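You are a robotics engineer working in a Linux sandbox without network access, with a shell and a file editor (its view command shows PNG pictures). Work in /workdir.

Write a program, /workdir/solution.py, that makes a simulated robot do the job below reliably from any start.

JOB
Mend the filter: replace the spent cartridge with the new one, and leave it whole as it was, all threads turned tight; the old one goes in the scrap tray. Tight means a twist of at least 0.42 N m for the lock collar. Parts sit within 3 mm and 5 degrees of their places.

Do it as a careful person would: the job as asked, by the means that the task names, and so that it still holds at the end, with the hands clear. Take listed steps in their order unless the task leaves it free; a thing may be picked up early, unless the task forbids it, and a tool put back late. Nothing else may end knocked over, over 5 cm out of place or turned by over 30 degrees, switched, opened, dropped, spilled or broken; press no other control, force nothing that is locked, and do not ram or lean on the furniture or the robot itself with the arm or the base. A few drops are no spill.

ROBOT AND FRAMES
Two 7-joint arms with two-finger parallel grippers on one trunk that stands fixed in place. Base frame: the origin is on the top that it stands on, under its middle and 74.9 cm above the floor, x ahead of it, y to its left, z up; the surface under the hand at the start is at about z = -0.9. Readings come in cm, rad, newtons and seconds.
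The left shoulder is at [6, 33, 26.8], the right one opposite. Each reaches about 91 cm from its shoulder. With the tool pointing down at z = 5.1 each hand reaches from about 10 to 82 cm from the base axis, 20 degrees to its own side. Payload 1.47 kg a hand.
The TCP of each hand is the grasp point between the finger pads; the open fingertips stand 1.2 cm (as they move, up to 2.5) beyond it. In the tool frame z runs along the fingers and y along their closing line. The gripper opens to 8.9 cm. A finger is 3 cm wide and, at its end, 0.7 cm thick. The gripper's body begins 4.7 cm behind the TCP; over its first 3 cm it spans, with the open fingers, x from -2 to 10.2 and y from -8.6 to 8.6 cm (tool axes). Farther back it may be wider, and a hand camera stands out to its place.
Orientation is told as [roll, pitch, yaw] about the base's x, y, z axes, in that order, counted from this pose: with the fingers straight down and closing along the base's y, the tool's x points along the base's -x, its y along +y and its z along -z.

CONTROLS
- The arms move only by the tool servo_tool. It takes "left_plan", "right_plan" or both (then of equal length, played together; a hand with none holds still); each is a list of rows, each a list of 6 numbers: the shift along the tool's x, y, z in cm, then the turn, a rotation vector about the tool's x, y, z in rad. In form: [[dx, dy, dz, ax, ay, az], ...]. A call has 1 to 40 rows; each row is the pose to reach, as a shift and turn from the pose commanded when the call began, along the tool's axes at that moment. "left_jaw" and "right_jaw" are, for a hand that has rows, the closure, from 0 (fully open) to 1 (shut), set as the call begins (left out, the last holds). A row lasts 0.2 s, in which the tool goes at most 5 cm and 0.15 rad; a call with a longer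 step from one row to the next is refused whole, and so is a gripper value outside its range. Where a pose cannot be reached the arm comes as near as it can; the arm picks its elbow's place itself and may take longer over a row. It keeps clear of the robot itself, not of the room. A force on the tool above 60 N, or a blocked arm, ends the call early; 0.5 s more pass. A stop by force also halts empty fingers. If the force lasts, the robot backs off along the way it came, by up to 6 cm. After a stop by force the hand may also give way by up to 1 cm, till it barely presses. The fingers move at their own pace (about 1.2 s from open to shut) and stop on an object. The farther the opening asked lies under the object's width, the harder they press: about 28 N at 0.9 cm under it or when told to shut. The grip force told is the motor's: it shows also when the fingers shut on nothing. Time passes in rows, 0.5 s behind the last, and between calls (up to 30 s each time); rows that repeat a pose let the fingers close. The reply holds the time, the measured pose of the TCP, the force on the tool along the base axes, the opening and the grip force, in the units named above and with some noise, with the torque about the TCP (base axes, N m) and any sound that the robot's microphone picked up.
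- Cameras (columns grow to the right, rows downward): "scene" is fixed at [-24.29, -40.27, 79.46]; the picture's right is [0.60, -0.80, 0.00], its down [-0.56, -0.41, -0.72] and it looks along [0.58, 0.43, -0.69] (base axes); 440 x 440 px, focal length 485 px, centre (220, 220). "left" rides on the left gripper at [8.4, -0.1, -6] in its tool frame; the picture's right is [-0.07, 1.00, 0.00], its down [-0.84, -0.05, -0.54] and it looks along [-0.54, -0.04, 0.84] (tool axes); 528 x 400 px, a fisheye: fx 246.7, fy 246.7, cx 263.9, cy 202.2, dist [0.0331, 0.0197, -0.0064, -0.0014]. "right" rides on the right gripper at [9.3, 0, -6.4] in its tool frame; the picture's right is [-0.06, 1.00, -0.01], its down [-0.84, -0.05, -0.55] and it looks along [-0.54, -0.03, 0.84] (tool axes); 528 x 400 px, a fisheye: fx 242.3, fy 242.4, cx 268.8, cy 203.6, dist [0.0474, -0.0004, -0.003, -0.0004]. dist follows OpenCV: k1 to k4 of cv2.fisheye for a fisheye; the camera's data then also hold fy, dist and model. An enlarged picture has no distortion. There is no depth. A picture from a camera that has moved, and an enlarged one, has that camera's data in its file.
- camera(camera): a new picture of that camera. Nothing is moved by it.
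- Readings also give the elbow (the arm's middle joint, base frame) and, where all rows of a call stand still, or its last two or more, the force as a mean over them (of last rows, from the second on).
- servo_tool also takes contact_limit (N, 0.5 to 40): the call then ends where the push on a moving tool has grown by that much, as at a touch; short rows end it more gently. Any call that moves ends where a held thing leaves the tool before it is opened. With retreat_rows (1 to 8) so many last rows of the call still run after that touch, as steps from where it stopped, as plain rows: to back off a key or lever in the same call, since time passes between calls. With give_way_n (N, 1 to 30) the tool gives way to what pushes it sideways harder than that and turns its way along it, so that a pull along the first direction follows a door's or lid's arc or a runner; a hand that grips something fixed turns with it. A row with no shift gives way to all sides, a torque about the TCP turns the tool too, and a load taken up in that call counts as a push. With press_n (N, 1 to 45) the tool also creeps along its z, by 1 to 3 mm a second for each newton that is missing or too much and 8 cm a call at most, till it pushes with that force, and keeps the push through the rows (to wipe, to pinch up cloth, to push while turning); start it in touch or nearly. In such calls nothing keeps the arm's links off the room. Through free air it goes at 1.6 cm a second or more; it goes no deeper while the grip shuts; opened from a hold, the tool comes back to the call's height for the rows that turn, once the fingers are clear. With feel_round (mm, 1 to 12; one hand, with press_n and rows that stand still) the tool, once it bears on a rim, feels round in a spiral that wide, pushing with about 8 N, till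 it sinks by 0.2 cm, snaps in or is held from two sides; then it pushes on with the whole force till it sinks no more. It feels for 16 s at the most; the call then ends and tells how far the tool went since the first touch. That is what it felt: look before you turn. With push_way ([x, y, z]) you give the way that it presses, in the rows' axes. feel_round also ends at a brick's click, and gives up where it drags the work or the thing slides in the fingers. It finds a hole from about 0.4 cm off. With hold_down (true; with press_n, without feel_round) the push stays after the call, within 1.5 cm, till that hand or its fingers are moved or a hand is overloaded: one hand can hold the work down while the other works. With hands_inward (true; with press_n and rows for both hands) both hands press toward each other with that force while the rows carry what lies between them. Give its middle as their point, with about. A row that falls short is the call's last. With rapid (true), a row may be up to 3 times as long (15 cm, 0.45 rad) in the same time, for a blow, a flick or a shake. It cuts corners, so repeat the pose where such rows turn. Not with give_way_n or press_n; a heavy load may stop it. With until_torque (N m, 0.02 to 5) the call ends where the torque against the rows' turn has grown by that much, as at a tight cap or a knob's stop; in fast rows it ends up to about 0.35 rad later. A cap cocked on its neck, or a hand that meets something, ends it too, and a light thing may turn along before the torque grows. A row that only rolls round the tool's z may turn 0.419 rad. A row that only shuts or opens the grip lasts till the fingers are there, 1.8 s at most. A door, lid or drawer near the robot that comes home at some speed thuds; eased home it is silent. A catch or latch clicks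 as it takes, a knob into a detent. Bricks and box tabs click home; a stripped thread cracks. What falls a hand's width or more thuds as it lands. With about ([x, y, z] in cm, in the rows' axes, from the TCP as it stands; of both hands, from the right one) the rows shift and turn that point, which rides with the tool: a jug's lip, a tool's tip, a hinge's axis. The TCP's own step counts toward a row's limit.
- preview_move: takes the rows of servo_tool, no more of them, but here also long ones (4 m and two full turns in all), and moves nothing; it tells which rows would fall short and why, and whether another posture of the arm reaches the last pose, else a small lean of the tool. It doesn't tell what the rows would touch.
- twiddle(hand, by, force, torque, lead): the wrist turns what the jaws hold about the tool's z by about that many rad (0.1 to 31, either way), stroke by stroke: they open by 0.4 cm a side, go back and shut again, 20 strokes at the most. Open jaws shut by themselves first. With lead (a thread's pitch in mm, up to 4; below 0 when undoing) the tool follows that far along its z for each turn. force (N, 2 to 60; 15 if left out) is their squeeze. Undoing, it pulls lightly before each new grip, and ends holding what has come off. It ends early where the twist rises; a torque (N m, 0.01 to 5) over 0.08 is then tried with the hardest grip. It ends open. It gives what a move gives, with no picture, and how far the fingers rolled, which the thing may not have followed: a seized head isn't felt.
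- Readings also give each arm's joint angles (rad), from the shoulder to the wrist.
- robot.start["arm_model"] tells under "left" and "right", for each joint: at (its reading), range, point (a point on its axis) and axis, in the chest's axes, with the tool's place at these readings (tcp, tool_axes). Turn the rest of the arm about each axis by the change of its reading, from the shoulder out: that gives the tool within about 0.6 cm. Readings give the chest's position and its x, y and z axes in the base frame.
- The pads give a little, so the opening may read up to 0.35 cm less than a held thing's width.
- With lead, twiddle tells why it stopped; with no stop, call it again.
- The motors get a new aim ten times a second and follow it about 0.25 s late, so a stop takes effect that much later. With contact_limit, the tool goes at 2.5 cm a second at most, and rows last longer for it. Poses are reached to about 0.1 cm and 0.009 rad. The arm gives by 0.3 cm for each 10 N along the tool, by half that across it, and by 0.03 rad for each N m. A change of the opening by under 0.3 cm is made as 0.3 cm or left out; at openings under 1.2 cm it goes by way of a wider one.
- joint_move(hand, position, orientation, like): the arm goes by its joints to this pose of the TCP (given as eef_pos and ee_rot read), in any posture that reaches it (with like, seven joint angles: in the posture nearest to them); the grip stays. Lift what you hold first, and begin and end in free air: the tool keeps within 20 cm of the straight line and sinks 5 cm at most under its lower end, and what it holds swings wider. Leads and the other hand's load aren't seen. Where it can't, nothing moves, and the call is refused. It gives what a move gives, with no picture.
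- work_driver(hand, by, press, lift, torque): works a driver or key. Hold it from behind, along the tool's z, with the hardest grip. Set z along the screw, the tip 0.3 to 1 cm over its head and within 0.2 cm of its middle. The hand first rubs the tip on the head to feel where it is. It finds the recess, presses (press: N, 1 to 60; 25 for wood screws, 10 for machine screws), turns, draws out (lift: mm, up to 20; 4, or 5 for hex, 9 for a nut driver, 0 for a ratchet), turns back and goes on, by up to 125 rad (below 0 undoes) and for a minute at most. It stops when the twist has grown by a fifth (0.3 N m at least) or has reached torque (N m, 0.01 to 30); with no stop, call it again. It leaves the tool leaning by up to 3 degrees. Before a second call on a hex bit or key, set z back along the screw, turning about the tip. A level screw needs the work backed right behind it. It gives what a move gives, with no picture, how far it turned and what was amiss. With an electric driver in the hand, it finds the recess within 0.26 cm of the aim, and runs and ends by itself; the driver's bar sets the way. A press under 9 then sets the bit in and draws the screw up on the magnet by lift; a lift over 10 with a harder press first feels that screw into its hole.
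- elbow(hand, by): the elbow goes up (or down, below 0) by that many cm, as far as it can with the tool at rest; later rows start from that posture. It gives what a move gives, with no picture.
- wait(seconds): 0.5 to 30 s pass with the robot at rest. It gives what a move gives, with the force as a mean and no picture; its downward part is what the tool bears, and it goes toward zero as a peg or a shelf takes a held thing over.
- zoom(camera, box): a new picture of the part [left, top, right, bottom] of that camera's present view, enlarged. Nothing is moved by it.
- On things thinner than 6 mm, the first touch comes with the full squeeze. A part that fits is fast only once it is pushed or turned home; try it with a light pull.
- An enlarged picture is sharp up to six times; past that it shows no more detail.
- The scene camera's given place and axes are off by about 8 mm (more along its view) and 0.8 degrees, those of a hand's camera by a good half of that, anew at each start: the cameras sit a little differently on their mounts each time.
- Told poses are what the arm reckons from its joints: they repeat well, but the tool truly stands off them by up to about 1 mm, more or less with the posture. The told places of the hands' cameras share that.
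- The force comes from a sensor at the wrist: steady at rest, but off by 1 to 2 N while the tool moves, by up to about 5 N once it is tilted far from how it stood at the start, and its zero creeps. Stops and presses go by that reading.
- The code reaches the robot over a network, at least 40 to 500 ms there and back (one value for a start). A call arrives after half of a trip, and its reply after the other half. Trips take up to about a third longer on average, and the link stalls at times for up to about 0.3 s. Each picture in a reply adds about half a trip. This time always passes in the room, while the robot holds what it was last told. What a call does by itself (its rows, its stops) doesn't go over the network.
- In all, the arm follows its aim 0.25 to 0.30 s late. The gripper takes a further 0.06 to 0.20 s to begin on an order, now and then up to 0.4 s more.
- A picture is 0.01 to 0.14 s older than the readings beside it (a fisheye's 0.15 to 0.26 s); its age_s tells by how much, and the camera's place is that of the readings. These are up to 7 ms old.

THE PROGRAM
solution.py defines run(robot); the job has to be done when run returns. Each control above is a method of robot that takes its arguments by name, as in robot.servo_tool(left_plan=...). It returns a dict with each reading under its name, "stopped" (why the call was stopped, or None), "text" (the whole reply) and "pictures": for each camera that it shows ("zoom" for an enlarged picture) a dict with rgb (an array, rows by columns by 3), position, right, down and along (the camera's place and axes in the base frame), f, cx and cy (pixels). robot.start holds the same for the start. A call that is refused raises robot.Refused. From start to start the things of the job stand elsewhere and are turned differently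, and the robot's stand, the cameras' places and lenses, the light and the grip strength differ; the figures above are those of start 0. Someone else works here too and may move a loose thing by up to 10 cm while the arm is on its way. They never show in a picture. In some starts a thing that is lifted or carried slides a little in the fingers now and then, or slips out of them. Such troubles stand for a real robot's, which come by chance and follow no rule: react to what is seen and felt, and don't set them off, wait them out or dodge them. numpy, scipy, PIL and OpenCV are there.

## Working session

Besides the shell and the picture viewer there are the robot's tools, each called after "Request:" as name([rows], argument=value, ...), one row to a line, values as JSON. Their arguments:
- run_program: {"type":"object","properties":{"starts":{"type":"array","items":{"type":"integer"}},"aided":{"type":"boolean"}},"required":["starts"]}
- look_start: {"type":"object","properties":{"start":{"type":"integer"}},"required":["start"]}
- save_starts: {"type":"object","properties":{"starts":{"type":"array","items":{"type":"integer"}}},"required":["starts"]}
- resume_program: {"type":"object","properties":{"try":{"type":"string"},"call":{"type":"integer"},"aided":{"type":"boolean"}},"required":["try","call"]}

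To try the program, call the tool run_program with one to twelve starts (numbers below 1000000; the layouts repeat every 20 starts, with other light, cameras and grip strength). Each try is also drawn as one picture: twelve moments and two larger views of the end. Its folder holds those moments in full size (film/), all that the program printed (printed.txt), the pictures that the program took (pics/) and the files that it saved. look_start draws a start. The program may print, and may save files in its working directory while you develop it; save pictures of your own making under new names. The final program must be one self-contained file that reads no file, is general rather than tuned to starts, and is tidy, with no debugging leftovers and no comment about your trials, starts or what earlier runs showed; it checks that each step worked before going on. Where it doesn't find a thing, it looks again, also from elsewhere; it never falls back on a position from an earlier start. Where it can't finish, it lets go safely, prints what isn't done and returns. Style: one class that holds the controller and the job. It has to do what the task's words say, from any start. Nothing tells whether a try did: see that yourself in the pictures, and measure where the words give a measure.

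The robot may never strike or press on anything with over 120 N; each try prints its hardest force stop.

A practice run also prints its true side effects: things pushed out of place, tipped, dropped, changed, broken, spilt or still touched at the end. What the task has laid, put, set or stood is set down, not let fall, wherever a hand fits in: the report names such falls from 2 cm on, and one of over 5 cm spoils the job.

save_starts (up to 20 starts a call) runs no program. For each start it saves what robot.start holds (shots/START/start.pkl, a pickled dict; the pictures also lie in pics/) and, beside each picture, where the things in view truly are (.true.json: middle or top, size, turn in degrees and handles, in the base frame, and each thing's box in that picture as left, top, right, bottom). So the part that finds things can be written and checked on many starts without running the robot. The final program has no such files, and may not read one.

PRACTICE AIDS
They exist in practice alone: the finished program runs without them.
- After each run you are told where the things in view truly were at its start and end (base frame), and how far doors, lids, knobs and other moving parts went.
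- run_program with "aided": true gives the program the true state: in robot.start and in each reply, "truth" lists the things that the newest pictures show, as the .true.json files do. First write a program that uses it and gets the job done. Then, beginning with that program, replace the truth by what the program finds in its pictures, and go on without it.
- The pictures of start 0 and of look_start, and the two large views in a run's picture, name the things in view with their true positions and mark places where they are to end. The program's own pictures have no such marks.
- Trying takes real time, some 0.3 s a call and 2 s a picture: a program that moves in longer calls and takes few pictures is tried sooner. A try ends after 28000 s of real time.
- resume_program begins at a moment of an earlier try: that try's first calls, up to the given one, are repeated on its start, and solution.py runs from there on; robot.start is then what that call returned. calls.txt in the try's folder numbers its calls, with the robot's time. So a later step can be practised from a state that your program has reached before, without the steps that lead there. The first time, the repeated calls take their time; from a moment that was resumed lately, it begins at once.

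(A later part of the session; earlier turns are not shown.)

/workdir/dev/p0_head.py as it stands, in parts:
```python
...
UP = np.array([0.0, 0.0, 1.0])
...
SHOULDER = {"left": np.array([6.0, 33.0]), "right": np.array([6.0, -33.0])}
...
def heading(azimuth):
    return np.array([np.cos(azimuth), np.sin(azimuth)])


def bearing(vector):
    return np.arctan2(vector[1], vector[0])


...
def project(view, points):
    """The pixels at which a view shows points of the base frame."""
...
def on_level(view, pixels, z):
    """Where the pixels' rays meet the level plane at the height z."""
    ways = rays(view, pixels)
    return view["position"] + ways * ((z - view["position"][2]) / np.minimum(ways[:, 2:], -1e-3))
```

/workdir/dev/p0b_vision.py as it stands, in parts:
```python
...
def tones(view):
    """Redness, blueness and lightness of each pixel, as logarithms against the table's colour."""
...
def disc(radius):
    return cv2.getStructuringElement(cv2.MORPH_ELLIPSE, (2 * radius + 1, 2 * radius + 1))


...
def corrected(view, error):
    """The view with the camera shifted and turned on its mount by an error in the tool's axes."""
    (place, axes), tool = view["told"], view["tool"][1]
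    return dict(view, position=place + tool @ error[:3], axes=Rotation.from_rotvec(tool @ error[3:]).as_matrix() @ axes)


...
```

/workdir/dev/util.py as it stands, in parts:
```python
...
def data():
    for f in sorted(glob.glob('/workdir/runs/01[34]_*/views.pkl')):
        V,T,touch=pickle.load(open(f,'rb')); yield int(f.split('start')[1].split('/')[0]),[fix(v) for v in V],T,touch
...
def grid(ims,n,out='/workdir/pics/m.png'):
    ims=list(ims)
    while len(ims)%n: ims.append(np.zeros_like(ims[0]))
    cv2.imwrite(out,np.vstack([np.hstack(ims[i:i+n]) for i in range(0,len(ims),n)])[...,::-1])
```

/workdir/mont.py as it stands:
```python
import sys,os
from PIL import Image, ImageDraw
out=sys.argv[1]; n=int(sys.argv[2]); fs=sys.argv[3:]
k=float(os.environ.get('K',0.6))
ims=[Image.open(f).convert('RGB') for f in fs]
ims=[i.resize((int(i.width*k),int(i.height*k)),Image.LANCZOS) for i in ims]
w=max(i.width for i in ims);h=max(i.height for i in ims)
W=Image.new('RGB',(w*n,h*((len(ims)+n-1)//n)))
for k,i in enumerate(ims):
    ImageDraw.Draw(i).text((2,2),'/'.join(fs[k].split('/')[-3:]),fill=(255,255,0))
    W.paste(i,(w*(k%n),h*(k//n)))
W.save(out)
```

```bash
cd /workdir; cat dev/p0b_vision.py; cat dev/p1_arm.py; cat dev/c1.py
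```

```text
RIVETS = np.array([[5.0, 3.5], [-5.0, 3.5], [-5.0, -3.5], [5.0, -3.5]])
RIVET_HEIGHT = 0.65
FILTER_HEIGHT = 15.4


def tones(view):
    """Redness, blueness and lightness of each pixel, as logarithms against the table's colour."""
    light = np.log(cv2.GaussianBlur(view["rgb"].astype(np.float32), (0, 0), 0.7) + 8.0)
    level = light.min(axis=2)
    low, high = np.percentile(level, [65, 90])
    light -= np.median(light[(level >= low) & (level <= high)], axis=0)
    return light[..., 0] - light[..., 1], light[..., 2] - light[..., 1], light.mean(axis=2)


def plan_grid(middle, reach, step):
    """The [x, y] of the cells of a square plan."""
    ticks = np.arange(-reach, reach + step / 2, step)
    return np.dstack(np.meshgrid(ticks, ticks)) + middle[:2]


def from_above(view, image, cells, z):
    """What an image of the view holds for the cells of a plan at the height z; zero outside of it."""
    flat = cells.reshape(-1, 2)
    pixels = project(view, np.c_[flat, np.full(len(flat), z)]).reshape(cells.shape).astype(np.float32)
    return cv2.remap(image.astype(np.float32), pixels, None, cv2.INTER_LINEAR)


def disc(radius):
    return cv2.getStructuringElement(cv2.MORPH_ELLIPSE, (2 * radius + 1, 2 * radius + 1))


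def peaks(score, apart, least):
    """Index arrays of the local maxima of a score, best first."""
    rows, columns = np.nonzero((score == ndimage.maximum_filter(score, 2 * apart + 1)) & (score > least))
    kept = []
    for index in np.argsort(-score[rows, columns]):
        if all(np.hypot(rows[index] - rows[other], columns[index] - columns[other]) > apart for other in kept):
            kept.append(index)
    return rows[kept], columns[kept]


def matched_points(views):
    """Points in space, from the features that two successive views share."""
    sift = cv2.SIFT_create(contrastThreshold=0.02)
    features = [sift.detectAndCompute(cv2.cvtColor(view["rgb"], cv2.COLOR_RGB2GRAY), None) for view in views]
    points = []
    for one, two, (keys1, marks1), (keys2, marks2) in zip(views, views[1:], features, features[1:]):
        if min(len(keys1), len(keys2)) < 2:
            continue
        for best, second in cv2.BFMatcher().knnMatch(marks1, marks2, k=2):
            if best.distance < 0.85 * second.distance:
                ways = np.c_[rays(one, keys1[best.queryIdx].pt)[0], -rays(two, keys2[best.trainIdx].pt)[0]]
                base = two["position"] - one["position"]
                depths = np.linalg.lstsq(ways, base, rcond=None)[0]
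                if np.linalg.norm(ways @ depths - base) < 0.8 and 15.0 < depths.min() < 100.0:
                    points.append(one["position"] + depths[0] * ways[:, 0])
    return np.reshape(points, (-1, 3))


def find_leaflet(views):
    """The leaning face of the leaflet: a point on it, its normal, its level direction and half its width."""
    points = matched_points(views)
    points = points[(points[:, 2] > 0.0) & (points[:, 2] < 32.0)]
    chance, face = np.random.default_rng(0), points[:0]
    for _ in range(1500 if len(points) >= 3 else 0):
        first, second, third = points[chance.choice(len(points), 3, replace=False)]
        normal = np.cross(second - first, third - first)
        normal /= max(np.linalg.norm(normal), 1e-9)
        if 0.25 < abs(normal[2]) < 0.8:
            near = points[np.abs((points - first) @ normal) < 0.6]
            face = near if len(near) > len(face) else face
    if len(face) < 20:
        return None
    normal = np.linalg.svd(face - face.mean(axis=0))[2][2]
    normal *= np.sign(normal[2])
    level = np.cross(UP, normal) / np.linalg.norm(normal[:2])
    low, high = np.percentile((face - face.mean(axis=0)) @ level, [2, 98])
    return {"point": face.mean(axis=0) + level * (low + high) / 2, "normal": normal, "level": level,
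            "half": max(46.0 - (high - low) / 2, (high - low) / 2 + 4.0), "n": len(face)}


def find_plates(views):
    """The places that may be the filter's dark blue plate, likeliest first."""
    cells = plan_grid(np.array([35.0, 0.0]), 45.0, 0.5)
    dark, seen = np.zeros(cells.shape[:2]), np.full(cells.shape[:2], 0.5)
    for view in views:
        red, blue, light = tones(view)
        dark += from_above(view, (light < -0.4) * np.clip((blue - red + 0.1) / 0.3, 0.0, 1.0), cells, 0.0)
        seen += from_above(view, np.ones_like(light), cells, 0.0)
    score = cv2.filter2D(dark / seen, -1, disc(14) / disc(14).sum())
    return cells[peaks(score, 14, 0.15)]


def find_tray(views, table):
    """The red tray's middle, the direction of one side and its half sizes; None if no view shows it whole."""
    found = []
    for view in views:
        mask = cv2.morphologyEx((tones(view)[0] > 0.45).astype(np.uint8), cv2.MORPH_OPEN, disc(2))
        for outline in cv2.findContours(mask, cv2.RETR_EXTERNAL, cv2.CHAIN_APPROX_NONE)[0]:
            rim = on_level(view, outline[:, 0], table + 2.6)[:, :2].astype(np.float32)
            middle, size, angle = cv2.minAreaRect(rim)
            if 9.0 < min(size) and max(size) < 18.0 and cv2.contourArea(rim) > 0.7 * size[0] * size[1]:
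                slant = np.linalg.norm(middle - view["position"][:2]) / (view["position"][2] - table)
                found.append((slant, {"middle": np.array(middle), "turn": np.radians(angle), "half": np.array(size) / 2}))
    return min(found, key=lambda pair: pair[0])[1] if found else None


def find_rivets(view, near):
    """The pixels of the small bright discs on dark ground around a place on the table."""
    cells = plan_grid(near, 9.5, 0.05)
    light = from_above(view, tones(view)[2], cells, 0.0)
    bright = np.clip(cv2.morphologyEx(light, cv2.MORPH_TOPHAT, disc(11)) / 0.3 - 0.3, 0.0, 1.0)
    core = np.pad(disc(8), 6).astype(np.float32)
    ring = disc(14) - np.pad(disc(9), 5).astype(np.float32)
    score = cv2.GaussianBlur(cv2.filter2D(bright, -1, core / core.sum() - 1.5 * ring / ring.sum()), (0, 0), 1.0)
    places = cells[peaks(score, 20, 0.45)]
    return project(view, np.c_[places, np.zeros(len(places))])


def rivet_places(x, y, table, turn, scale):
    flat = [x, y] + scale * RIVETS @ [heading(turn), heading(turn + np.pi / 2)]
    return np.c_[flat, np.full(4, table + scale * RIVET_HEIGHT)]


def match_rivets(views, near):
    """A rough [x, y, table, turn, scale] of the plate, and (view, rivet's number, pixel) of each rivet seen."""
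    spots = [(view, pixel) for view in views for pixel in find_rivets(view, near)]
    if len(spots) < 3:
        return None, []
    places = np.array([on_level(view, pixel, 0.0)[0, :2] for view, pixel in spots])
    middles = plan_grid(near, 3.0, 0.4).reshape(-1, 2)
    best, plate = -1.0, None
    for turn in np.arange(0.0, np.pi, 0.05):
        for scale in (0.88, 0.94, 1.0, 1.06, 1.12):
            corners = middles[:, None] + rivet_places(0, 0, 0, turn, scale)[:, :2]
            score = np.exp(-((corners[:, :, None] - places) ** 2).sum(axis=3)).sum(axis=(1, 2))
            if score.max() > best:
                best, plate = score.max(), np.r_[middles[score.argmax()], -RIVET_HEIGHT, turn, scale]
    gaps = np.linalg.norm(places[:, None] - rivet_places(*plate)[:, :2], axis=2)
    return plate, [(view, gap.argmin(), pixel) for (view, pixel), gap in zip(spots, gaps) if gap.min() < 1.6]


def corrected(view, error):
    """The view with the camera shifted and turned on its mount by an error in the tool's axes."""
    (place, axes), tool = view["told"], view["tool"][1]
    return dict(view, position=place + tool @ error[:3], axes=Rotation.from_rotvec(tool @ error[3:]).as_matrix() @ axes)


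def fit_plate(plate, sightings, top=None):
    """Fits the plate and the camera's mount error to the rivets seen, and to the filter's top if it was felt."""
    def misses(values):
        corners = rivet_places(*values[:5])
        return np.array([(on_level(corrected(view, values[5:]), pixel, corners[0, 2])[0] - corners[number])[:2]
                         for view, number, pixel in sightings])

    def residuals(values):
        felt = 0.0 if top is None else (values[2] + FILTER_HEIGHT * values[4] - top) / 0.03
        soft = np.arcsinh(misses(values).ravel() / 0.05)
        return np.r_[soft, values[5:8] / 0.4, values[8:] / 0.008, felt]

    values = optimize.least_squares(residuals, np.r_[plate, np.zeros(6)], x_scale=[1, 1, 1, .1, .1, 1, 1, 1, .02, .02, .02]).x
    return values[:5], values[5:], int((np.linalg.norm(misses(values), axis=1) < 0.2).sum())


class FilterMender:
    """Controls the arms, finds the parts and does the job. A step that fails raises RuntimeError."""

    def __init__(self, robot):
        self.robot = robot
        self.state = dict(robot.start)
        self.hand = "right"
        self.aim, self.azimuth, self.mount, self.mount_error = {}, {}, {}, {}
        for self.hand in SIDE:
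            place, axes = self.aim[self.hand] = self.measured()
            wrist = bearing(place[:2] - SHOULDER[self.hand]) + SIDE[self.hand] * self.reading("joint angles")[6]
            self.azimuth[self.hand] = nearest_turn(bearing(axes[:, 0]), wrist)
            lens = robot.start["pictures"][self.hand]
            self.mount[self.hand] = dict(lens, position=(lens["position"] - place) @ axes,
                                         axes=axes.T @ np.c_[lens["right"], lens["down"], lens["along"]])
            self.mount_error[self.hand] = np.zeros(6)

    # ---------------------------------------------------------------- the arm

    def reading(self, name):
        return np.array(self.state[f"{self.hand}_{name}"], float)

    def measured(self):
        return self.reading("eef_pos"), Rotation.from_euler("xyz", self.reading("ee_rot")).as_matrix() @ FINGERS_DOWN

    def pose(self):
        """The pose at which the working hand is aimed."""
        place, axes = self.aim[self.hand]
        azimuth = nearest_turn(bearing(axes[:, 1]) + np.pi / 2, self.azimuth[self.hand])
        return np.r_[place, azimuth, np.arctan2(-axes[2, 0], -axes[2, 2])]

    def play(self, path, gap=None, **options):
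        """Leads the hand through the poses, a row each. Tells whether it reached the last one unstopped."""
        if gap is not None:
            options[f"{self.hand}_jaw"] = float(np.clip(1.0 - gap / FULL_GAP, 0.0, 1.0))
        for first in range(0, len(path), MAX_ROWS):
            part = [self.pose(), *path[first:first + MAX_ROWS]]
            place, axes = self.aim[self.hand]
            rows = [np.r_[(pose[:3] - place) @ axes, Rotation.from_matrix(axes.T @ axes_of(pose)).as_rotvec()].tolist()
                    for pose in part[1:]]
            self.state.update(self.robot.servo_tool(**{f"{self.hand}_plan": rows}, **options))
            if not self.follow_aim(part, yielded="press_n" in options):
                return False
        return True

    def follow_aim(self, path, yielded):
        """Keeps track of the commanded pose, from which the next rows count."""
        place, axes = self.measured()

        def miss(pose):
            return np.r_[place - pose[:3], 8.0 * Rotation.from_matrix(axes @ axes_of(pose).T).as_rotvec()]

        arrived = not self.state["stopped"] and np.linalg.norm(miss(path[-1])) < 0.6
        last = path[-1] if arrived else min(path, key=lambda pose: np.linalg.norm(miss(pose)))
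        self.azimuth[self.hand] = last[3]
        self.aim[self.hand] = place, axes
        if arrived and not yielded:
            loaded = self.reading("gripper_force") > 5.0 and last[4] > 0.1
            drift = (0.0 if loaded else 0.3) * miss(last)
            self.aim[self.hand] = last[:3] + drift[:3], Rotation.from_rotvec(drift[3:] / 8.0).as_matrix() @ axes_of(last)
        return arrived

    def move(self, *poses, step=4.0, rest=0, **options):
        """Goes straight from pose to pose, then rests for some rows."""
        path = [self.pose()]
        for pose in poses:
            path += line(path[-1], np.asarray(pose, float), step)
        return self.play(path[1:] + [path[-1]] * rest, **options)

    def set_gap(self, gap):
        """Drives the fingers toward an opening and returns the one at which they stop."""
        jaw = float(np.clip(1.0 - gap / FULL_GAP, 0.0, 1.0))
        self.state.update(self.robot.servo_tool(**{f"{self.hand}_plan": [[0.0] * 6], f"{self.hand}_jaw": jaw}))
        return float(self.reading("finger_gap"))

    # ---------------------------------------------------------------- the camera

    def photograph(self, point=None, reach=8.0):
        """A picture from the working hand: the whole view, or what lies within reach of a point, enlarged."""
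        place, axes = self.measured()
        if point is None:
            view = self.robot.camera(camera=self.hand)["pictures"][self.hand]
        else:
            lens = self.mount[self.hand]
            local = (point - place) @ axes
            height, width = lens["rgb"].shape[:2]
            half = min(lens["f"] * reach / np.linalg.norm(local - lens["position"]), height / 2 - 1)
            middle = np.clip(project(lens, local)[0], half, [width - half, height - half])
            box = np.r_[middle - half, middle + half].tolist()
            view = self.robot.zoom(camera=self.hand, box=box)["pictures"]["zoom"]
        view = dict(view, tool=(place, axes), told=(view["position"], np.c_[view["right"], view["down"], view["along"]]))
        self.dump(view)  #DBG
        return self.corrected(view, self.mount_error[self.hand])

    @staticmethod
    def corrected(view, error):
        """The view with the camera shifted and turned on its mount by an error in the tool's axes."""
        (place, axes), tool = view["told"], view["tool"][1]
        return dict(view, position=place + tool @ error[:3], axes=Rotation.from_rotvec(tool @ error[3:]).as_matrix() @ axes)

    def dump(self, view):
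        self.views.append(view)

def run(robot):
    import pickle
    m=FilterMender(robot); m.views=[]
    T={t['name']:t for t in robot.start['truth']}
    m.hand='left'; p=m.pose(); p[2]=max(p[2],HIGH)
    ok=[m.move(p,[30,54,HIGH,-2.0 if p[3]<0 else 2.8,0])]
    m.hand='right'; p=m.pose(); p[2]=HIGH
    ok+=[m.move(p,[33,-22,HIGH,0.0 if p[3]<0 else 2.8,0])]
    for q in ([28,-22,HIGH,2.9,0],[25,-5,HIGH,3.1,0],[25,12,HIGH,3.3,0]):
        ok+=[m.move(q,rest=2)]; m.photograph()
    T.update({t['name']:t for t in m.state['truth']})
    c=np.array(T['lock collar']['centre']); c[2]=0
    for az,along,across,z,lean in ((2.9,0,0,25,0),(1.9,6,0,23,0),(0.9,-3,0,27,0),(-0.2,-2,7,23,0),(-1.2,0,-8,24,0),(-1.2,12,0,18,0.5)):
        xy=c[:2]+along*heading(az)+across*heading(az+np.pi/2)
        ok+=[m.move([*xy,z,az,lean],rest=2)]; m.photograph(c,9)
    n=np.array(T['new cartridge']['centre'])
    az=bearing(n[:2]-c[:2]); az=max(az,-1.3)
    m.move([*xy,23,-1.2,0])
    ok+=[m.move([*(n[:2]+2*heading(az)),20,az,0],rest=2)]; m.photograph(n,8)
    m.move([*c[:2],21,-1.0,0],gap=0,rest=3)
    m.move([*c[:2],14,-1.0,0],step=0.3,contact_limit=3); print(all(ok), round(m.measured()[0][2]-T['filter bowl']['foot_top_z'][1],2))
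    pickle.dump((m.views,T,m.measured()),open('views.pkl','wb'))
    m.move([*c[:2],25,-1.0,0])
```

```bash
cd /workdir; cat dev/util.py; cat dev/t1.py; cat dev/base.py; ls runs | head -80
```

```text
import pickle,glob,numpy as np,cv2,sys,os
np.set_printoptions(precision=2, suppress=True, linewidth=220)
exec(open('/workdir/dev/p0_head.py').read())
def fix(v): return dict(v,position=v['told'][0],axes=v['told'][1])
def data():
    for f in sorted(glob.glob('/workdir/runs/01[34]_*/views.pkl')):
        V,T,touch=pickle.load(open(f,'rb')); yield int(f.split('start')[1].split('/')[0]),[fix(v) for v in V],T,touch
def rect(v,c,z,half,ppc,yaw=0):
    g=(np.arange(int(2*half*ppc))+0.5)/ppc-half; X,Y=np.meshgrid(g,g)
    P=np.c_[c[:2]+X.reshape(-1,1)*heading(yaw)+Y.reshape(-1,1)*heading(yaw+np.pi/2),np.full(X.size,z)]
    uv=project(v,P).reshape(*X.shape,2).astype(np.float32)
    return cv2.remap(v['rgb'],uv,None,cv2.INTER_LINEAR)
def grid(ims,n,out='/workdir/pics/m.png'):
    ims=list(ims)
    while len(ims)%n: ims.append(np.zeros_like(ims[0]))
    cv2.imwrite(out,np.vstack([np.hstack(ims[i:i+n]) for i in range(0,len(ims),n)])[...,::-1])
exec(open('/workdir/dev/util.py').read()); exec(open('/workdir/dev/p0b_vision.py').read())
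import time
out={}
for s,V,T,touch in data():
    t0=time.time()
    c=np.array(T['lock collar']['centre']); z0=T['new cartridge']['foot_top_z'][0];k=(T['filter bowl']['foot_top_z'][1]-z0)/15.4
    L=find_leaflet(V[:3]); l=T['leaflet']; d=heading(np.radians(l['yaw']+90))
    ls=None if L is None else (L['n'],np.r_[np.degrees(bearing(-L['normal']))-l['yaw']-90,L['normal'][2],(np.r_[l['centre'][:2]-d*l['size'][1]/2,z0]-L['point'])@L['normal'],L['half']-abs((l['centre']-L['point'])@L['level'])-l['size'][0]/2].round(1))
    P=find_plates(V[:3]); e=np.linalg.norm(P-c[:2],axis=1)
    tr=find_tray(V[:3],z0)
    plate,S=match_rivets(V[3:9],P[e.argmin()])
    p1,m1,n1=fit_plate(plate,S); p,m,n=fit_plate(plate,S,touch[0][2]-2.45)
    out[s]=(p,m)
    print(s,'L',*ls,'P',e.argmin(),len(e),e.min().round(1),'T',np.linalg.norm(tr['middle']-T['scrap tray']['centre'][:2]).round(1),'|',len(S),n,(p[[0,1,2,4]]-[*c[:2],z0,k]),round(p1[2]+15.4*p1[4]-z0-15.4*k,2),m[:3])
pickle.dump(out,open('/workdir/dev/cal.pkl','wb')); print(time.time()-t0)
import numpy as np, cv2, pickle, os
from scipy.spatial.transform import Rotation as Rot
np.set_printoptions(precision=3, suppress=True, linewidth=200)
DOWN = np.diag([-1.0, 1.0, -1.0])
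def rz(a): return Rot.from_rotvec([0,0,a]).as_matrix()
def ry(a): return Rot.from_rotvec([0,a,0]).as_matrix()
def att(az, lean=0.0):
    """camera side of the hand faces azimuth az; the wrist leans that way by lean"""
    return rz(az-np.pi) @ ry(-lean) @ DOWN
class B:
    def __init__(s, robot):
        s.r=robot; s.st=dict(robot.start); s.T={}; s.upd(robot.start); s.log=[]
        if 'left_eef_pos' not in s.st: s.upd(robot.wait(seconds=0.5))
        s.cmd={h:s.pose(h) for h in ('left','right')}
    def upd(s, r):
        s.st.update(r)
        for t in r.get('truth',[]) or []:
            s.T[t['name']]=t
        return r
    def pose(s,h):
        return np.array(s.st[h+'_eef_pos'],float), Rot.from_euler('xyz',s.st[h+'_ee_rot']).as_matrix()@DOWN
    def rows(s,h,poses,step=4.0,turn=0.13):
        p0,R0=s.cmd[h]; out=[]; p,R=p0,R0
        for q,Q in poses:
            q=np.array(q,float)
            w=Rot.from_matrix(R.T@Q).as_rotvec()
            n=max(1,int(np.ceil(max(np.linalg.norm(q-p)/step,np.linalg.norm(w)/turn))))
            for i in range(1,n+1):
                pi=p+(q-p)*i/n; Ri=R@Rot.from_rotvec(w*i/n).as_matrix()
                out.append([*(R0.T@(pi-p0)),*Rot.from_matrix(R0.T@Ri).as_rotvec()])
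            p,R=q,Q
        return [[float(v) for v in r] for r in out]
    def go(s,h,p=None,R=None,jaw=None,step=4.0,turn=0.13,**kw):
        p0,R0=s.cmd[h]
        p=p0 if p is None else p; R=R0 if R is None else R
        for _ in range(9):
            rows=s.rows(h,[(p,R)],step,turn)
            r=s.raw(h,rows[:40],jaw,**kw)
            if len(rows)<=40 or r['stopped']: break
        return r
    def by(s,h,d,**kw): return s.go(h,s.cmd[h][0]+d,**kw)
    def raw(s,h,rows,jaw=None,**kw):
        a={h+'_plan':[[float(v) for v in r] for r in rows]}
        if jaw is not None: a[h+'_jaw']=float(jaw)
        r=s.upd(s.r.servo_tool(**a,**kw))
        p0,R0=s.cmd[h]; row=np.array(rows[-1],float)
        if r['stopped']:
            A=np.vstack([np.zeros(6),rows]); t=np.linspace(0,len(rows),len(rows)*50+1)
            A=np.stack([np.interp(t,np.arange(len(rows)+1),A[:,i]) for i in range(6)],1)
            p,R=s.pose(h); m=np.r_[R0.T@(p-p0),Rot.from_matrix(R0.T@R).as_rotvec()]
            row=A[np.argmin(np.linalg.norm((A-m)*[1,1,1,10,10,10],axis=1))]
        s.cmd[h]=(p0+R0@row[:3],R0@Rot.from_rotvec(row[3:]).as_matrix())
        if np.linalg.norm(s.cmd[h][0]-s.pose(h)[0])>0.5: print('RESYNC',s.cmd[h][0],s.pose(h)[0]); s.cmd[h]=s.pose(h)
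        if 'press_n' in kw or 'give_way_n' in kw: s.cmd[h]=s.pose(h)
        return r
    def jaw(s,h,j,n=1,**kw):
        return s.raw(h,[[0]*6]*n,j,**kw)
    def show(s,h,tag=''):
        st=s.st
        extra=[l for l in st['text'].split('\n') if not l.startswith(("left_","right_","chest","t:","left joints","right joints"))]
        extra=[e[:150] for e in extra if not e.startswith('stops so')]
        print(tag,'n',s.r._n,'t',st['t'],st[h+'_eef_pos'],st[h+'_ee_rot'],'F',st[h+'_force'],'T',st[h+'_ft_torque'],'gap',st[h+'_finger_gap'],st[h+'_gripper_force'],extra)
    def truth(s,*names):
        for n,t in s.T.items():
            if not names or any(k in n for k in names): print('   ',n,{k:v for k,v in t.items() if k not in('name','box')})
D=np.radians
G=np.array([-0.4,0,1.3])
def cpose(c,az,lean=D(50),back=0):
    R=att(az,lean); return np.array(c)-R@G-back*R[:,2],R
def arc(b,h,c,a0,a1,dz=0,jaw=None,step=0.1,pre=0,**kw):
    n=int(np.ceil(abs(a1-a0)/step))
    P=[cpose(np.array(c)+[0,0,dz*i/n],a0+(a1-a0)*i/n) for i in range(n+1)]
    p0,R0=P[0]
    rows=[[0]*6]*pre+[[*(R0.T@(p-p0)),*Rot.from_matrix(R0.T@R).as_rotvec()] for p,R in P[1:]]
    return b.raw(h,rows,jaw,**kw)
def project(c,P):
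    v=np.atleast_2d(P)-c['position']; x,y,z=v@c['right'],v@c['down'],v@c['along']
    if c.get('model')=='fisheye':
        r=np.hypot(x,y); t=np.arctan2(r,z); k=c['dist']; d=t*(1+k[0]*t**2+k[1]*t**4+k[2]*t**6+k[3]*t**8)/np.maximum(r,1e-9)
        return np.stack([c['cx']+c['f']*x*d,c['cy']+c['fy']*y*d],1)
    return np.stack([c['cx']+c['f']*x/z,c['cy']+c['f']*y/z],1)
def zoomat(b,cam,P,half):
    c=b.upd(b.r.camera(camera=cam))['pictures'][cam] if cam!='scene' else b.scene
    u,v=project(c,P)[0]; w=half*c['f']/np.linalg.norm(np.array(P)-c['position'])
    r=b.upd(b.r.zoom(camera=cam,box=[float(u-w),float(v-w),float(u+w),float(v+w)]))
    return r['pictures']['zoom']
002_start6
003_start13
004_start5
005_start5
006_start5
007_start5
008_start5
009_start5
010_start5
011_start5
012_start14
012_start18
012_start7
013_start20
013_start21
013_start22
013_start23
013_start24
013_start25
013_start26
013_start27
013_start28
013_start29
014_start30
014_start31
014_start32
014_start33
014_start34
014_start35
014_start36
014_start37
014_start38
014_start39
```

```bash
cd /workdir; ls runs/007_start5/pics runs/008_start5/pics runs/005_start5/pics runs/006_start5/pics | head -120; cat dev/e5.py; echo ------; cat dev/e6.py; echo -----; cat dev/e7.py
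```

```text
runs/005_start5/pics:
037_right.json
037_right.png
045_right.json
045_right.png
055_right.json
055_right.png
065_right.json
065_right.png
075_right.json
075_right.png
085_right.json
085_right.png
095_right.json
095_right.png
104_right.json
104_right.png
114_right.json
114_right.png
124_right.json
124_right.png
133_right.json
133_right.png
142_right.json
142_right.png
151_right.json
151_right.png

runs/006_start5/pics:
164_right.json
164_right.png
173_right.json
173_right.png
182_right.json
182_right.png
191_right.json
191_right.png
200_right.json
200_right.png

runs/007_start5/pics:
202_right.json
202_right.png
203_scene.json
203_scene.png
207_right.json
207_right.png
208_zoom.json
208_zoom.png
211_right.json
211_right.png
212_zoom.json
212_zoom.png
218_zoom.json
218_zoom.png
220_zoom.json
220_zoom.png
222_zoom.json
222_zoom.png
228_right.json
228_right.png
229_zoom.json
229_zoom.png
231_right.json
231_right.png
232_zoom.json
232_zoom.png

runs/008_start5/pics:
234_zoom.json
234_zoom.png
235_scene.json
235_scene.png
246_scene.json
246_scene.png
247_right.json
247_right.png
248_zoom.json
248_zoom.png
254_scene.json
254_scene.png
256_right.json
256_right.png
257_zoom.json
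257_zoom.png
268_scene.json
268_scene.png
269_right.json
269_right.png
270_zoom.json
270_zoom.png
276_scene.json
276_scene.png
278_right.json
278_right.png
279_zoom.json
279_zoom.png
281_right.json
281_right.png
282_zoom.json
282_zoom.png
287_scene.json
287_scene.png
290_scene.json
290_scene.png
def run(robot):
    b=B(robot); h='right'; b.scene=robot.camera(camera='scene')['pictures']['scene']
    c=np.array([28.1,0.6,0]); R=att(D(-60)); Z=np.array([0,0,1.0])
    def tr(*n): b.upd(robot.camera(camera='scene')); b.truth(*n)
    def wiggle(tag):
        p=b.cmd[h][0].copy()
        for d in (R[:,1],-R[:,1]):
            b.go(h,p+d*0.8,step=0.08,contact_limit=2); print(tag,'wiggle',(b.pose(h)[0]-p)@R,b.st[h+'_force'],bool(b.st['stopped']))
            b.go(h,p)
    b.go(h,c+Z*20,R); b.show(h)
    b.go(h,c+Z*13.3,R,jaw=0.4,step=2); b.show(h)
    b.jaw(h,1-2.6/8.9); b.show(h,'screen')
    b.by(h,Z*0.5,step=0.1); b.show(h)
    wiggle('screen')
    b.by(h,Z*5,step=1); b.show(h); tr('screen','spent')
    zoomat(b,h,c+Z*14,4)
    b.go(h,[32,-14,18.8]); b.go(h,[32,-14,4]); b.go(h,[32,-14,2],step=0.15,contact_limit=3); b.show(h); b.jaw(h,0.3); b.go(h,[32,-14,18.8]); tr('screen')
    b.go(h,c+Z*19,R);  zoomat(b,h,c+Z*9,5)
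    b.go(h,c+Z*10,R,step=2); b.show(h)
    b.jaw(h,1); b.show(h,'old')
    for k in range(3): b.by(h,Z*0.2,step=0.1); b.show(h)
    wiggle('old')
    b.by(h,Z*3,step=1); b.show(h); tr('spent')
    zoomat(b,h,c+Z*9,6)
    b.go(h,[31.9,15.5,13.6]); b.go(h,[31.9,15.5,7.5]); b.go(h,[31.9,15.5,5],step=0.15,contact_limit=3); b.show(h); b.jaw(h,0.2); b.by(h,Z*12); tr('spent')
    b.go(h,c+Z*15-R[:,0]*4,R);  zoomat(b,h,c+Z*4,5)
    b.go(h,[43.8,-22.7,15]);zoomat(b,h,[43.8,-22.7,5],6); b.go(h,[43.8,-22.7,6],step=2); b.jaw(h,1); b.show(h,'new'); b.by(h,Z*8); b.go(h,c+Z*14); tr('new')
    b.go(h,c+Z*11.7); b.go(h,c+Z*9,step=0.15,contact_limit=3); b.show(h); tr('new')
------
def run(robot):
    b=B(robot); h='right'; b.scene=robot.camera(camera='scene')['pictures']['scene']
    c=np.array([28.1,0.6,0]); R=att(D(-60)); Z=np.array([0,0,1.0])
    def tr(*n): b.upd(robot.camera(camera=h)); b.truth(*n)
    b.go('left',[25,40,38])
    b.raw(h,[[0]*6]*8,press_n=6,give_way_n=1); b.show(h,'press'); tr('new')
    b.upd(robot.wait(seconds=0.5)); b.show(h)
    b.jaw(h,0.4); b.show(h); b.cmd[h]=b.pose(h)
    b.go(h,c+Z*10,R); b.jaw(h,1); b.show(h)
    for off,mode in (((0.2,0),0),((0,0.3),0),((-0.4,0),0),((0.3,0.3),1)):
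        b.go(h,c+Z*11.8,R); b.show(h,'up'); b.cmd[h]=b.pose(h)
        b.go(h,c+Z*11.6+[*off,0],R)
        b.by(h,-Z*2,step=0.15,contact_limit=3); b.show(h,off)
        if mode==0: b.raw(h,[[0]*6]*10,press_n=6,give_way_n=1)
        else: b.raw(h,[[0]*6]*10,press_n=8,feel_round=6)
        b.show(h,'press'); tr('new')
    b.jaw(h,0.4); b.show(h); b.cmd[h]=b.pose(h)
    b.go(h,c+Z*19,R); b.go(h,[32.1,-14,19]); b.go(h,[32.1,-14,3.1],step=2.5); b.jaw(h,1-2.5/8.9); b.show(h,'screen'); b.go(h,[32.1,-14,18]); b.go(h,c+Z*18)
    for off in ((0.15,0),(0,0.25),(-0.35,0),(0,0)):
        b.go(h,c+Z*16.5,R); b.cmd[h]=b.pose(h)
        b.go(h,c+Z*16.3+[*off,0],R)
        b.by(h,-Z*3.5,step=0.2,contact_limit=3); b.show(h,off); tr('screen','new')
    b.jaw(h,0.2); b.go(h,c+Z*19,R); b.go(h,[20,-15.9,19]); b.go(h,[20,-15.9,7.6],step=2.5); b.jaw(h,1); b.go(h,[20,-15.9,24],step=2);  b.go(h,c+Z*24,R,step=2); tr('bowl','collar')
    b.go(h,c+Z*12,step=0.4,contact_limit=3); b.show(h,'bowl'); tr('bowl','collar')
    b.jaw(h,0); b.go(h,c+Z*20); b.go(h,*cpose(c+Z*12,D(-30),back=10));  b.go(h,*cpose(c+Z*5.85,D(-30),back=6));  b.go(h,*cpose(c+Z*5.85,D(-30)),step=1.5); tr('bowl','collar')
    for k in range(2):
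        b.jaw(h,1); b.show(h,'grip')
        arc(b,h,c,D(-30),D(-120),dz=-0.075); b.show(h,'turn'); tr('collar')
        b.jaw(h,0.2); arc(b,h,c,D(-120),D(-30),step=0.14)
-----
def run(robot):
    b=B(robot); h='right'
    c=np.array([28.1,0.6,0]); Z=np.array([0,0,1.0])
    def tr(*n): b.upd(robot.camera(camera=h)); b.truth(*n)
    def tz(): return round(b.st[h+'_ft_torque'][2]+np.cross(b.pose(h)[0]-c,b.st[h+'_force'])[2],3)
    def az(): R=b.cmd[h][1]; return np.arctan2(R[1,0],R[0,0])
    for k in range(14):
        t0=tz()
        b.jaw(h,1)
        arc(b,h,c,D(-30),D(-130),dz=-0.083,until_torque=0.25,step=0.14); print(k,b.st['t'],t0,tz(),b.st[h+'_force'],b.st[h+'_joint angles'])
        if b.st['stopped']: break
        b.jaw(h,0.2); arc(b,h,c,D(-130),D(-30),step=0.14)
    b.show(h); tr('collar')
    for k in range(14):
        a=az(); arc(b,h,c,a,a-0.03); print(np.degrees(az()).round(1),b.st[h+'_ee_rot'][2],tz(),b.st[h+'_force'],[l for l in b.st['text'].split('\n') if 'sound' in l or 'hear' in l]); 
        if k%2: tr('collar')
```

View /workdir/start0/pics/000_scene.png

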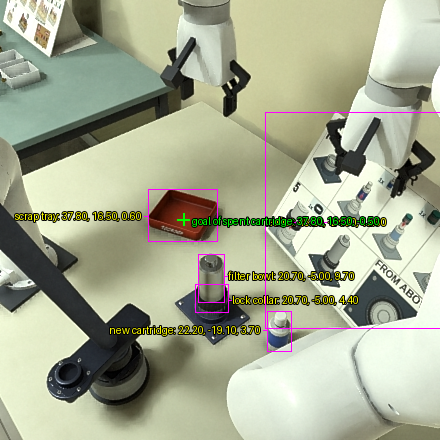

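```bash
cd /workdir; python3 - <<'E'
exec(open('dev/util.py').read())
for s,V,T,touch in data():
    if s==20:
        for n,t in T.items(): print(n,{k:v for k,v in t.items() if k not in('name','box')})
    c=np.array(T['lock collar']['centre'][:2]); n=np.array(T['new cartridge']['centre'][:2]); t=np.array(T['scrap tray']['centre'][:2]); l=T['leaflet']
    print(s,c,n,'d',np.linalg.norm(n-c).round(1),'b',np.degrees(bearing(n-c)).round(),t,T['scrap tray']['yaw'],l['centre'],l['yaw'],l['size'], np.degrees(bearing(SHOULDER['right']-c)).round())
E
```

```text
new cartridge {'centre': [22.2, -19.1, 3.7], 'size': [3.8, 3.8, 9.1], 'yaw': -70.0, 'tilt': 0, 'foot_top_z': [-0.9, 8.2]}
filter bowl {'centre': [20.7, -5.0, 9.7], 'size': [5.4, 5.4, 10.5], 'yaw': -104.0, 'tilt': 0, 'foot_top_z': [4.5, 15.0]}
lock collar {'centre': [20.7, -5.0, 4.4], 'size': [6.2, 6.2, 2.1], 'yaw': -104.0, 'tilt': 0, 'foot_top_z': [3.3, 5.4]}
scrap {'top': [37.9, 16.5, -0.5], 'size': [12.5, 10.9], 'yaw': -76.0}
scrap tray {'centre': [37.9, 16.5, 0.6], 'size': [13.1, 11.5, 3.0], 'yaw': -76.0, 'tilt': 0, 'foot_top_z': [-0.9, 2.1]}
leaflet {'centre': [46.2, -24.3, 12.6], 'size': [42.6, 19.6, 26.9], 'yaw': -115.0, 'tilt': 0, 'foot_top_z': [-0.9, 26.0]}
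20 [20.7 -5. ] [ 22.2 -19.1] d 14.2 b -84.0 [37.9 16.5] -76.0 [46.2, -24.3, 12.6] -115.0 [42.6, 19.6, 26.9] -118.0
21 [24.1  2.9] [25.8 -5.4] d 8.5 b -78.0 [25.6 22.2] -104.0 [50.4, 3.7, 12.6] -97.0 [41.5, 19.0, 26.2] -117.0
22 [22.9 -4. ] [ 26.8 -25. ] d 21.4 b -79.0 [12.7  6.8] -87.0 [53.4, -10.4, 12.3] -103.0 [41.4, 19.0, 26.1] -120.0
23 [ 35.4 -11.5] [34.9 -2.4] d 9.1 b 93.0 [26.8 11.4] -106.0 [66.2, -5.9, 12.9] -63.0 [42.4, 19.4, 26.8] -144.0
24 [28.6 -1.1] [ 30.1 -12.3] d 11.3 b -82.0 [27.3 19.9] -55.0 [49.2, -15.4, 13.2] -110.0 [43.2, 19.8, 27.3] -125.0
25 [28.1  0.6] [ 43.8 -22.7] d 28.1 b -56.0 [31.9 15.5] -79.0 [58.3, 6.5, 14.1] -63.0 [45.4, 20.8, 28.7] -123.0
26 [29.4 10. ] [19.1 -5.2] d 18.4 b -124.0 [29.  32.7] -85.0 [59.6, 11.6, 12.0] -76.0 [41.3, 18.9, 26.1] -119.0
27 [20.7  5.5] [28.4 -0.7] d 9.9 b -39.0 [26.1 22.4] -52.0 [49.2, -5.8, 11.5] -88.0 [38.8, 17.8, 24.5] -111.0
28 [27.3 13.2] [39.5 -7.2] d 23.8 b -59.0 [23.6 32.7] -97.0 [60.8, 8.3, 13.0] -70.0 [43.3, 19.9, 27.4] -115.0
29 [30.8 -8.4] [ 33.3 -17.9] d 9.8 b -75.0 [28.9  8.7] -70.0 [56.9, -20.2, 12.8] -96.0 [42.6, 19.5, 26.9] -135.0
30 [31.  -3.4] [37.8 -8.8] d 8.7 b -38.0 [35.1 24.6] -62.0 [62.1, -15.4, 13.5] -91.0 [43.3, 19.9, 27.4] -130.0
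31 [29.2  8.4] [39.1 -3.8] d 15.7 b -51.0 [27.2 33.2] -82.0 [56.4, 15.4, 12.9] -84.0 [41.1, 18.8, 25.9] -119.0
32 [33.7 -2.7] [ 42.3 -13.2] d 13.6 b -51.0 [25.2 15.3] -68.0 [65.9, 5.9, 13.0] -75.0 [41.8, 19.2, 26.4] -132.0
33 [31.4  1.4] [ 30.1 -14.1] d 15.6 b -95.0 [31.6 24.2] -84.0 [66.9, 7.2, 12.2] -88.0 [39.7, 18.2, 25.1] -126.0
34 [32.9 -8.3] [ 26.4 -28.7] d 21.4 b -108.0 [23.6  6.7] -120.0 [68.6, -18.9, 13.3] -92.0 [44.2, 20.3, 27.9] -137.0
35 [26.9 -9.7] [ 29.5 -17.9] d 8.6 b -72.0 [19.5 12. ] -81.0 [56.3, -3.0, 13.4] -65.0 [43.7, 20.0, 27.6] -132.0
36 [32.2  1.5] [39.9  3. ] d 7.8 b 11.0 [37.  23.8] -73.0 [58.2, -15.0, 12.5] -107.0 [40.1, 18.4, 25.3] -127.0
37 [29.1 -3.7] [ 17.6 -16.1] d 16.9 b -133.0 [31.8 12.8] -93.0 [58.2, -9.5, 13.2] -110.0 [44.1, 20.2, 27.8] -128.0
38 [20.4 -0.3] [13.5 -3.2] d 7.5 b -157.0 [34.9 10.3] -85.0 [53.8, -1.1, 11.8] -101.0 [39.2, 18.0, 24.8] -114.0
39 [24.7  0.8] [ 30.3 -11.7] d 13.7 b -66.0 [14.5 13.4] -105.0 [50.7, -13.9, 12.9] -98.0 [43.1, 19.7, 27.2] -119.0
```

```bash
cd /workdir; K=0.6 python3 mont.py pics/m.png 4 runs/007_start5/pics/{208,212,222,229,232}_zoom.png runs/008_start5/pics/{234,248,257,270,279,282}_zoom.png runs/007_start5/pics/231_right.png; python3 -c "
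from PIL import Image; print(Image.open('/workdir/runs/008_start5/pics/234_zoom.png').size)"; cat runs/008_start5/pics/234_zoom.json
```

```text
(528, 528)
{"position": [37.92, -16.27, 15.85], "right": [-0.8328, -0.546, 0.0913], "down": [0.0061, 0.156, 0.9877], "along": [-0.5535, 0.8232, -0.1265], "f": 584.3, "cx": 331.6, "cy": 481.7, "age_s": 0.204}
```

View /workdir/pics/m.png

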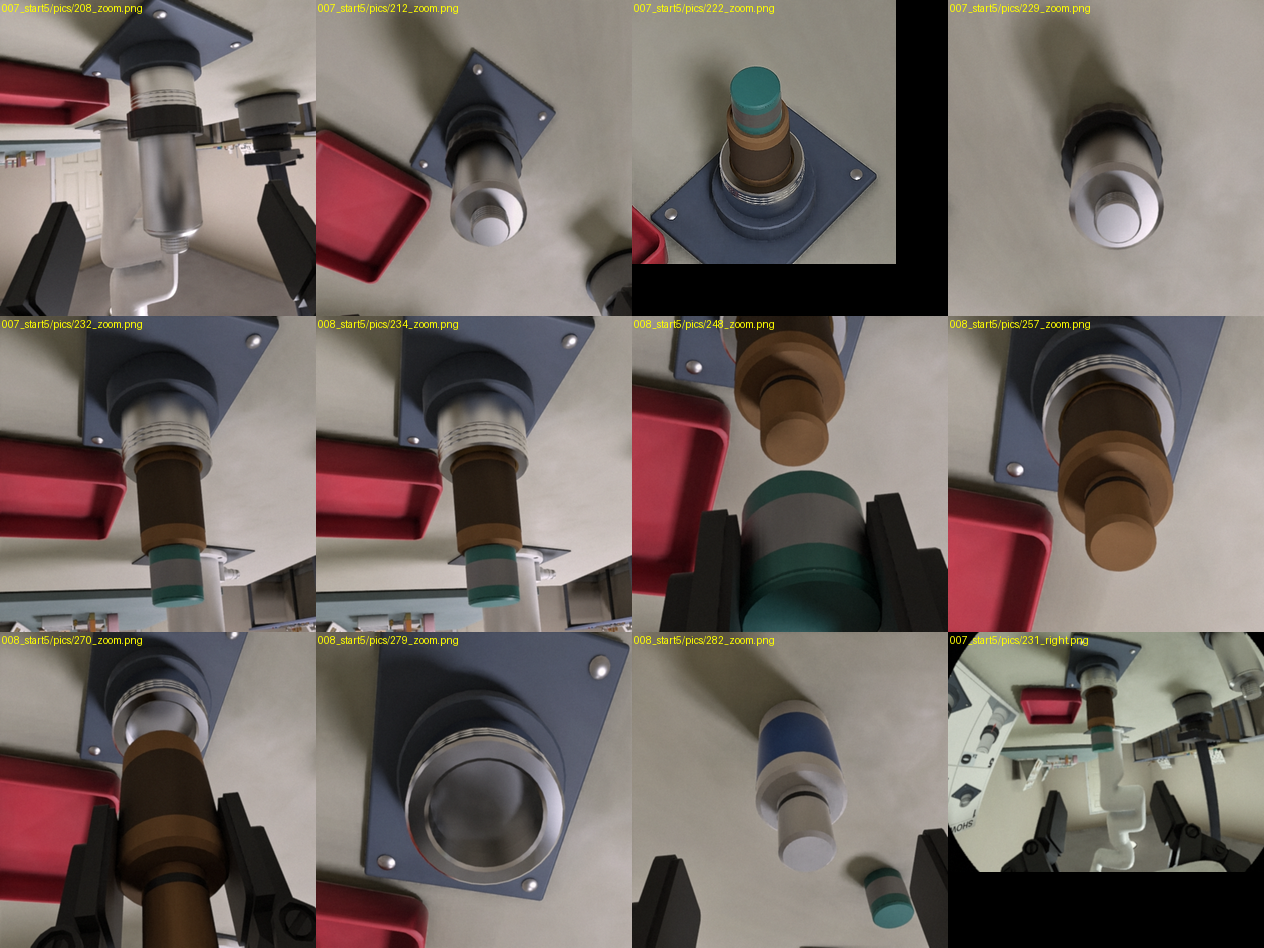

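```bash
cd /workdir; cat > dev/p0c_parts.py <<'E'
NEW, SPENT, SCREEN, BOWL = "new cartridge", "spent cartridge", "screen", "bowl"
# Each part is a stack of cylinders: (from, to, radius, whether it has the part's telling colour).
SHAPE = {NEW: [(0.0, 1.7, 1.85, False), (1.7, 5.05, 1.85, True), (5.05, 6.0, 1.85, False), (6.0, 8.8, 1.1, False)],
         SPENT: [(0.0, 6.0, 1.85, True), (6.0, 8.8, 1.1, True)],
         SCREEN: [(0.0, 0.6, 1.45, True), (0.6, 2.2, 1.45, False), (2.2, 3.0, 1.45, True)],
         BOWL: [(0.0, 2.0, 3.0, True), (2.0, 8.6, 2.25, False), (8.6, 10.2, 0.95, False)]}


def colour_mask(view, name):
    """How well each pixel matches a part's telling colour, from 0 to 1."""
    red, blue, light = tones(view)
    margins = {NEW: (blue - red - 0.25, blue - 0.1),
               SPENT: (red - blue - 0.3, 0.55 - red),
               SCREEN: (-red - 0.22, -red - 2.0 * blue),
               BOWL: ((-light - 1.1) / 3.0, 0.25 - np.abs(red - blue))}[name]
    return np.clip(0.5 + np.minimum(*margins) / 0.1, 0.0, 1.0)


def overlap(view, mask, shape, foot, axis):
    """How well a part's drawn shape agrees with its colour mask: 1 at best. The axis is as long as the scale."""
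    across = np.linalg.svd([axis])[2][1:] * np.linalg.norm(axis)
    circle = heading(np.linspace(0.0, 2 * np.pi, 32, endpoint=False)).T @ across
    eye = (view["position"] - foot) @ axis / (axis @ axis)
    drawing = np.zeros(mask.shape, np.uint8)
    for low, high, radius, coloured in sorted(shape, key=lambda piece: -abs(np.clip(eye, *piece[:2]) - eye)):
        rims = project(view, foot + np.r_[low * axis + radius * circle, high * axis + radius * circle])
        cv2.fillConvexPoly(drawing, cv2.convexHull((16 * np.clip(rims, -4e3, 4e3)).astype(np.int32)), 1 + coloured, shift=4)
    left, top, width, height = cv2.boundingRect(drawing)
    drawing, mask = drawing[top:top + height, left:left + width], mask[top:top + height, left:left + width]
    inside = mask[drawing == 2]
    return 2.0 * inside.sum() - inside.size - mask[drawing == 1].sum(), max(inside.size, 30)


def fit_part(view, mask, shape, place, start, rounds=150):
    """Improves the values that place(values) turns into a foot and an axis. Gives the agreement and both of them."""
    simplex = start + np.r_[np.zeros((1, len(start))), 0.5 * np.eye(len(start))]
    values = optimize.minimize(lambda values: -overlap(view, mask, shape, *place(values))[0], start, method="Nelder-Mead",
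                               options={"initial_simplex": simplex, "xatol": 0.01, "fatol": np.inf, "maxfev": rounds}).x
    return np.divide(*overlap(view, mask, shape, *place(values))), *place(values)


def colour_patches(view, mask, z):
    """The places, at the height z, of the mask's patches that are of a part's size, largest first."""
    _, _, boxes, pixels = cv2.connectedComponentsWithStats(cv2.morphologyEx((mask > 0.5).astype(np.uint8), cv2.MORPH_OPEN, disc(1)))
    if len(pixels) < 2:
        return []
    places = on_level(view, pixels[1:], z)
    areas = boxes[1:, 4] * (np.linalg.norm(places - view["position"], axis=1) / view["f"]) ** 2
    return [places[index] for index in np.argsort(-areas) if 1.0 < areas[index] < 60.0][:4]


E
cat > dev/t2.py <<'E'
exec(open('/workdir/dev/util.py').read()); exec(open('/workdir/dev/p0b_vision.py').read()); exec(open('/workdir/dev/p0c_parts.py').read())
import time
cal=pickle.load(open('/workdir/dev/cal.pkl','rb')); ims=[]
for s,V,T,touch in data():
    p,m=cal[s]; v=corrected(V[9],m); n=np.array(T['new cartridge']['centre'][:2])
    t0=time.time()
    mask=colour_mask(v,NEW)
    res=[fit_part(v,mask,SHAPE[NEW],lambda q:(np.r_[q,p[2]],UP*p[4]),c[:2]) for c in colour_patches(v,mask,p[2]+3)]
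    q,f,a=max(res,key=lambda r:r[0])
    print(s,len(res),round(q,2),f[:2]-n,round(time.time()-t0,2))
    ims.append(cv2.resize(np.hstack([v['rgb'],np.dstack([mask*255]*3).astype(np.uint8)]),None,fx=.33,fy=.33,interpolation=cv2.INTER_AREA))
grid(ims,4)
E
python3 dev/t2.py
```

```text
20 1 0.61 [0.01 0.05] 0.04
21 3 0.74 [ 0.1  -0.09] 0.05
22 1 0.65 [0.05 0.03] 0.03
23 2 0.73 [0.07 0.07] 0.04
24 3 0.6 [-0.05  0.  ] 0.05
25 1 0.83 [ 0.02 -0.02] 0.03
26 2 0.83 [0.04 0.02] 0.04
27 2 0.65 [0.01 0.05] 0.04
28 1 0.72 [-0.02  0.03] 0.03
29 1 0.64 [0.03 0.03] 0.03
30 4 0.7 [ 0.02 -0.09] 0.06
31 4 0.79 [-0.1   0.09] 0.05
32 3 0.77 [0.07 0.02] 0.04
33 2 0.69 [0.14 0.06] 0.05
34 2 0.57 [-0.1   0.05] 0.04
35 4 0.81 [0.05 0.  ] 0.06
36 4 0.82 [-0.05  0.03] 0.06
37 2 0.74 [0.07 0.03] 0.04
38 3 0.9 [-0.    0.01] 0.05
39 3 0.78 [-0.04  0.01] 0.04
```

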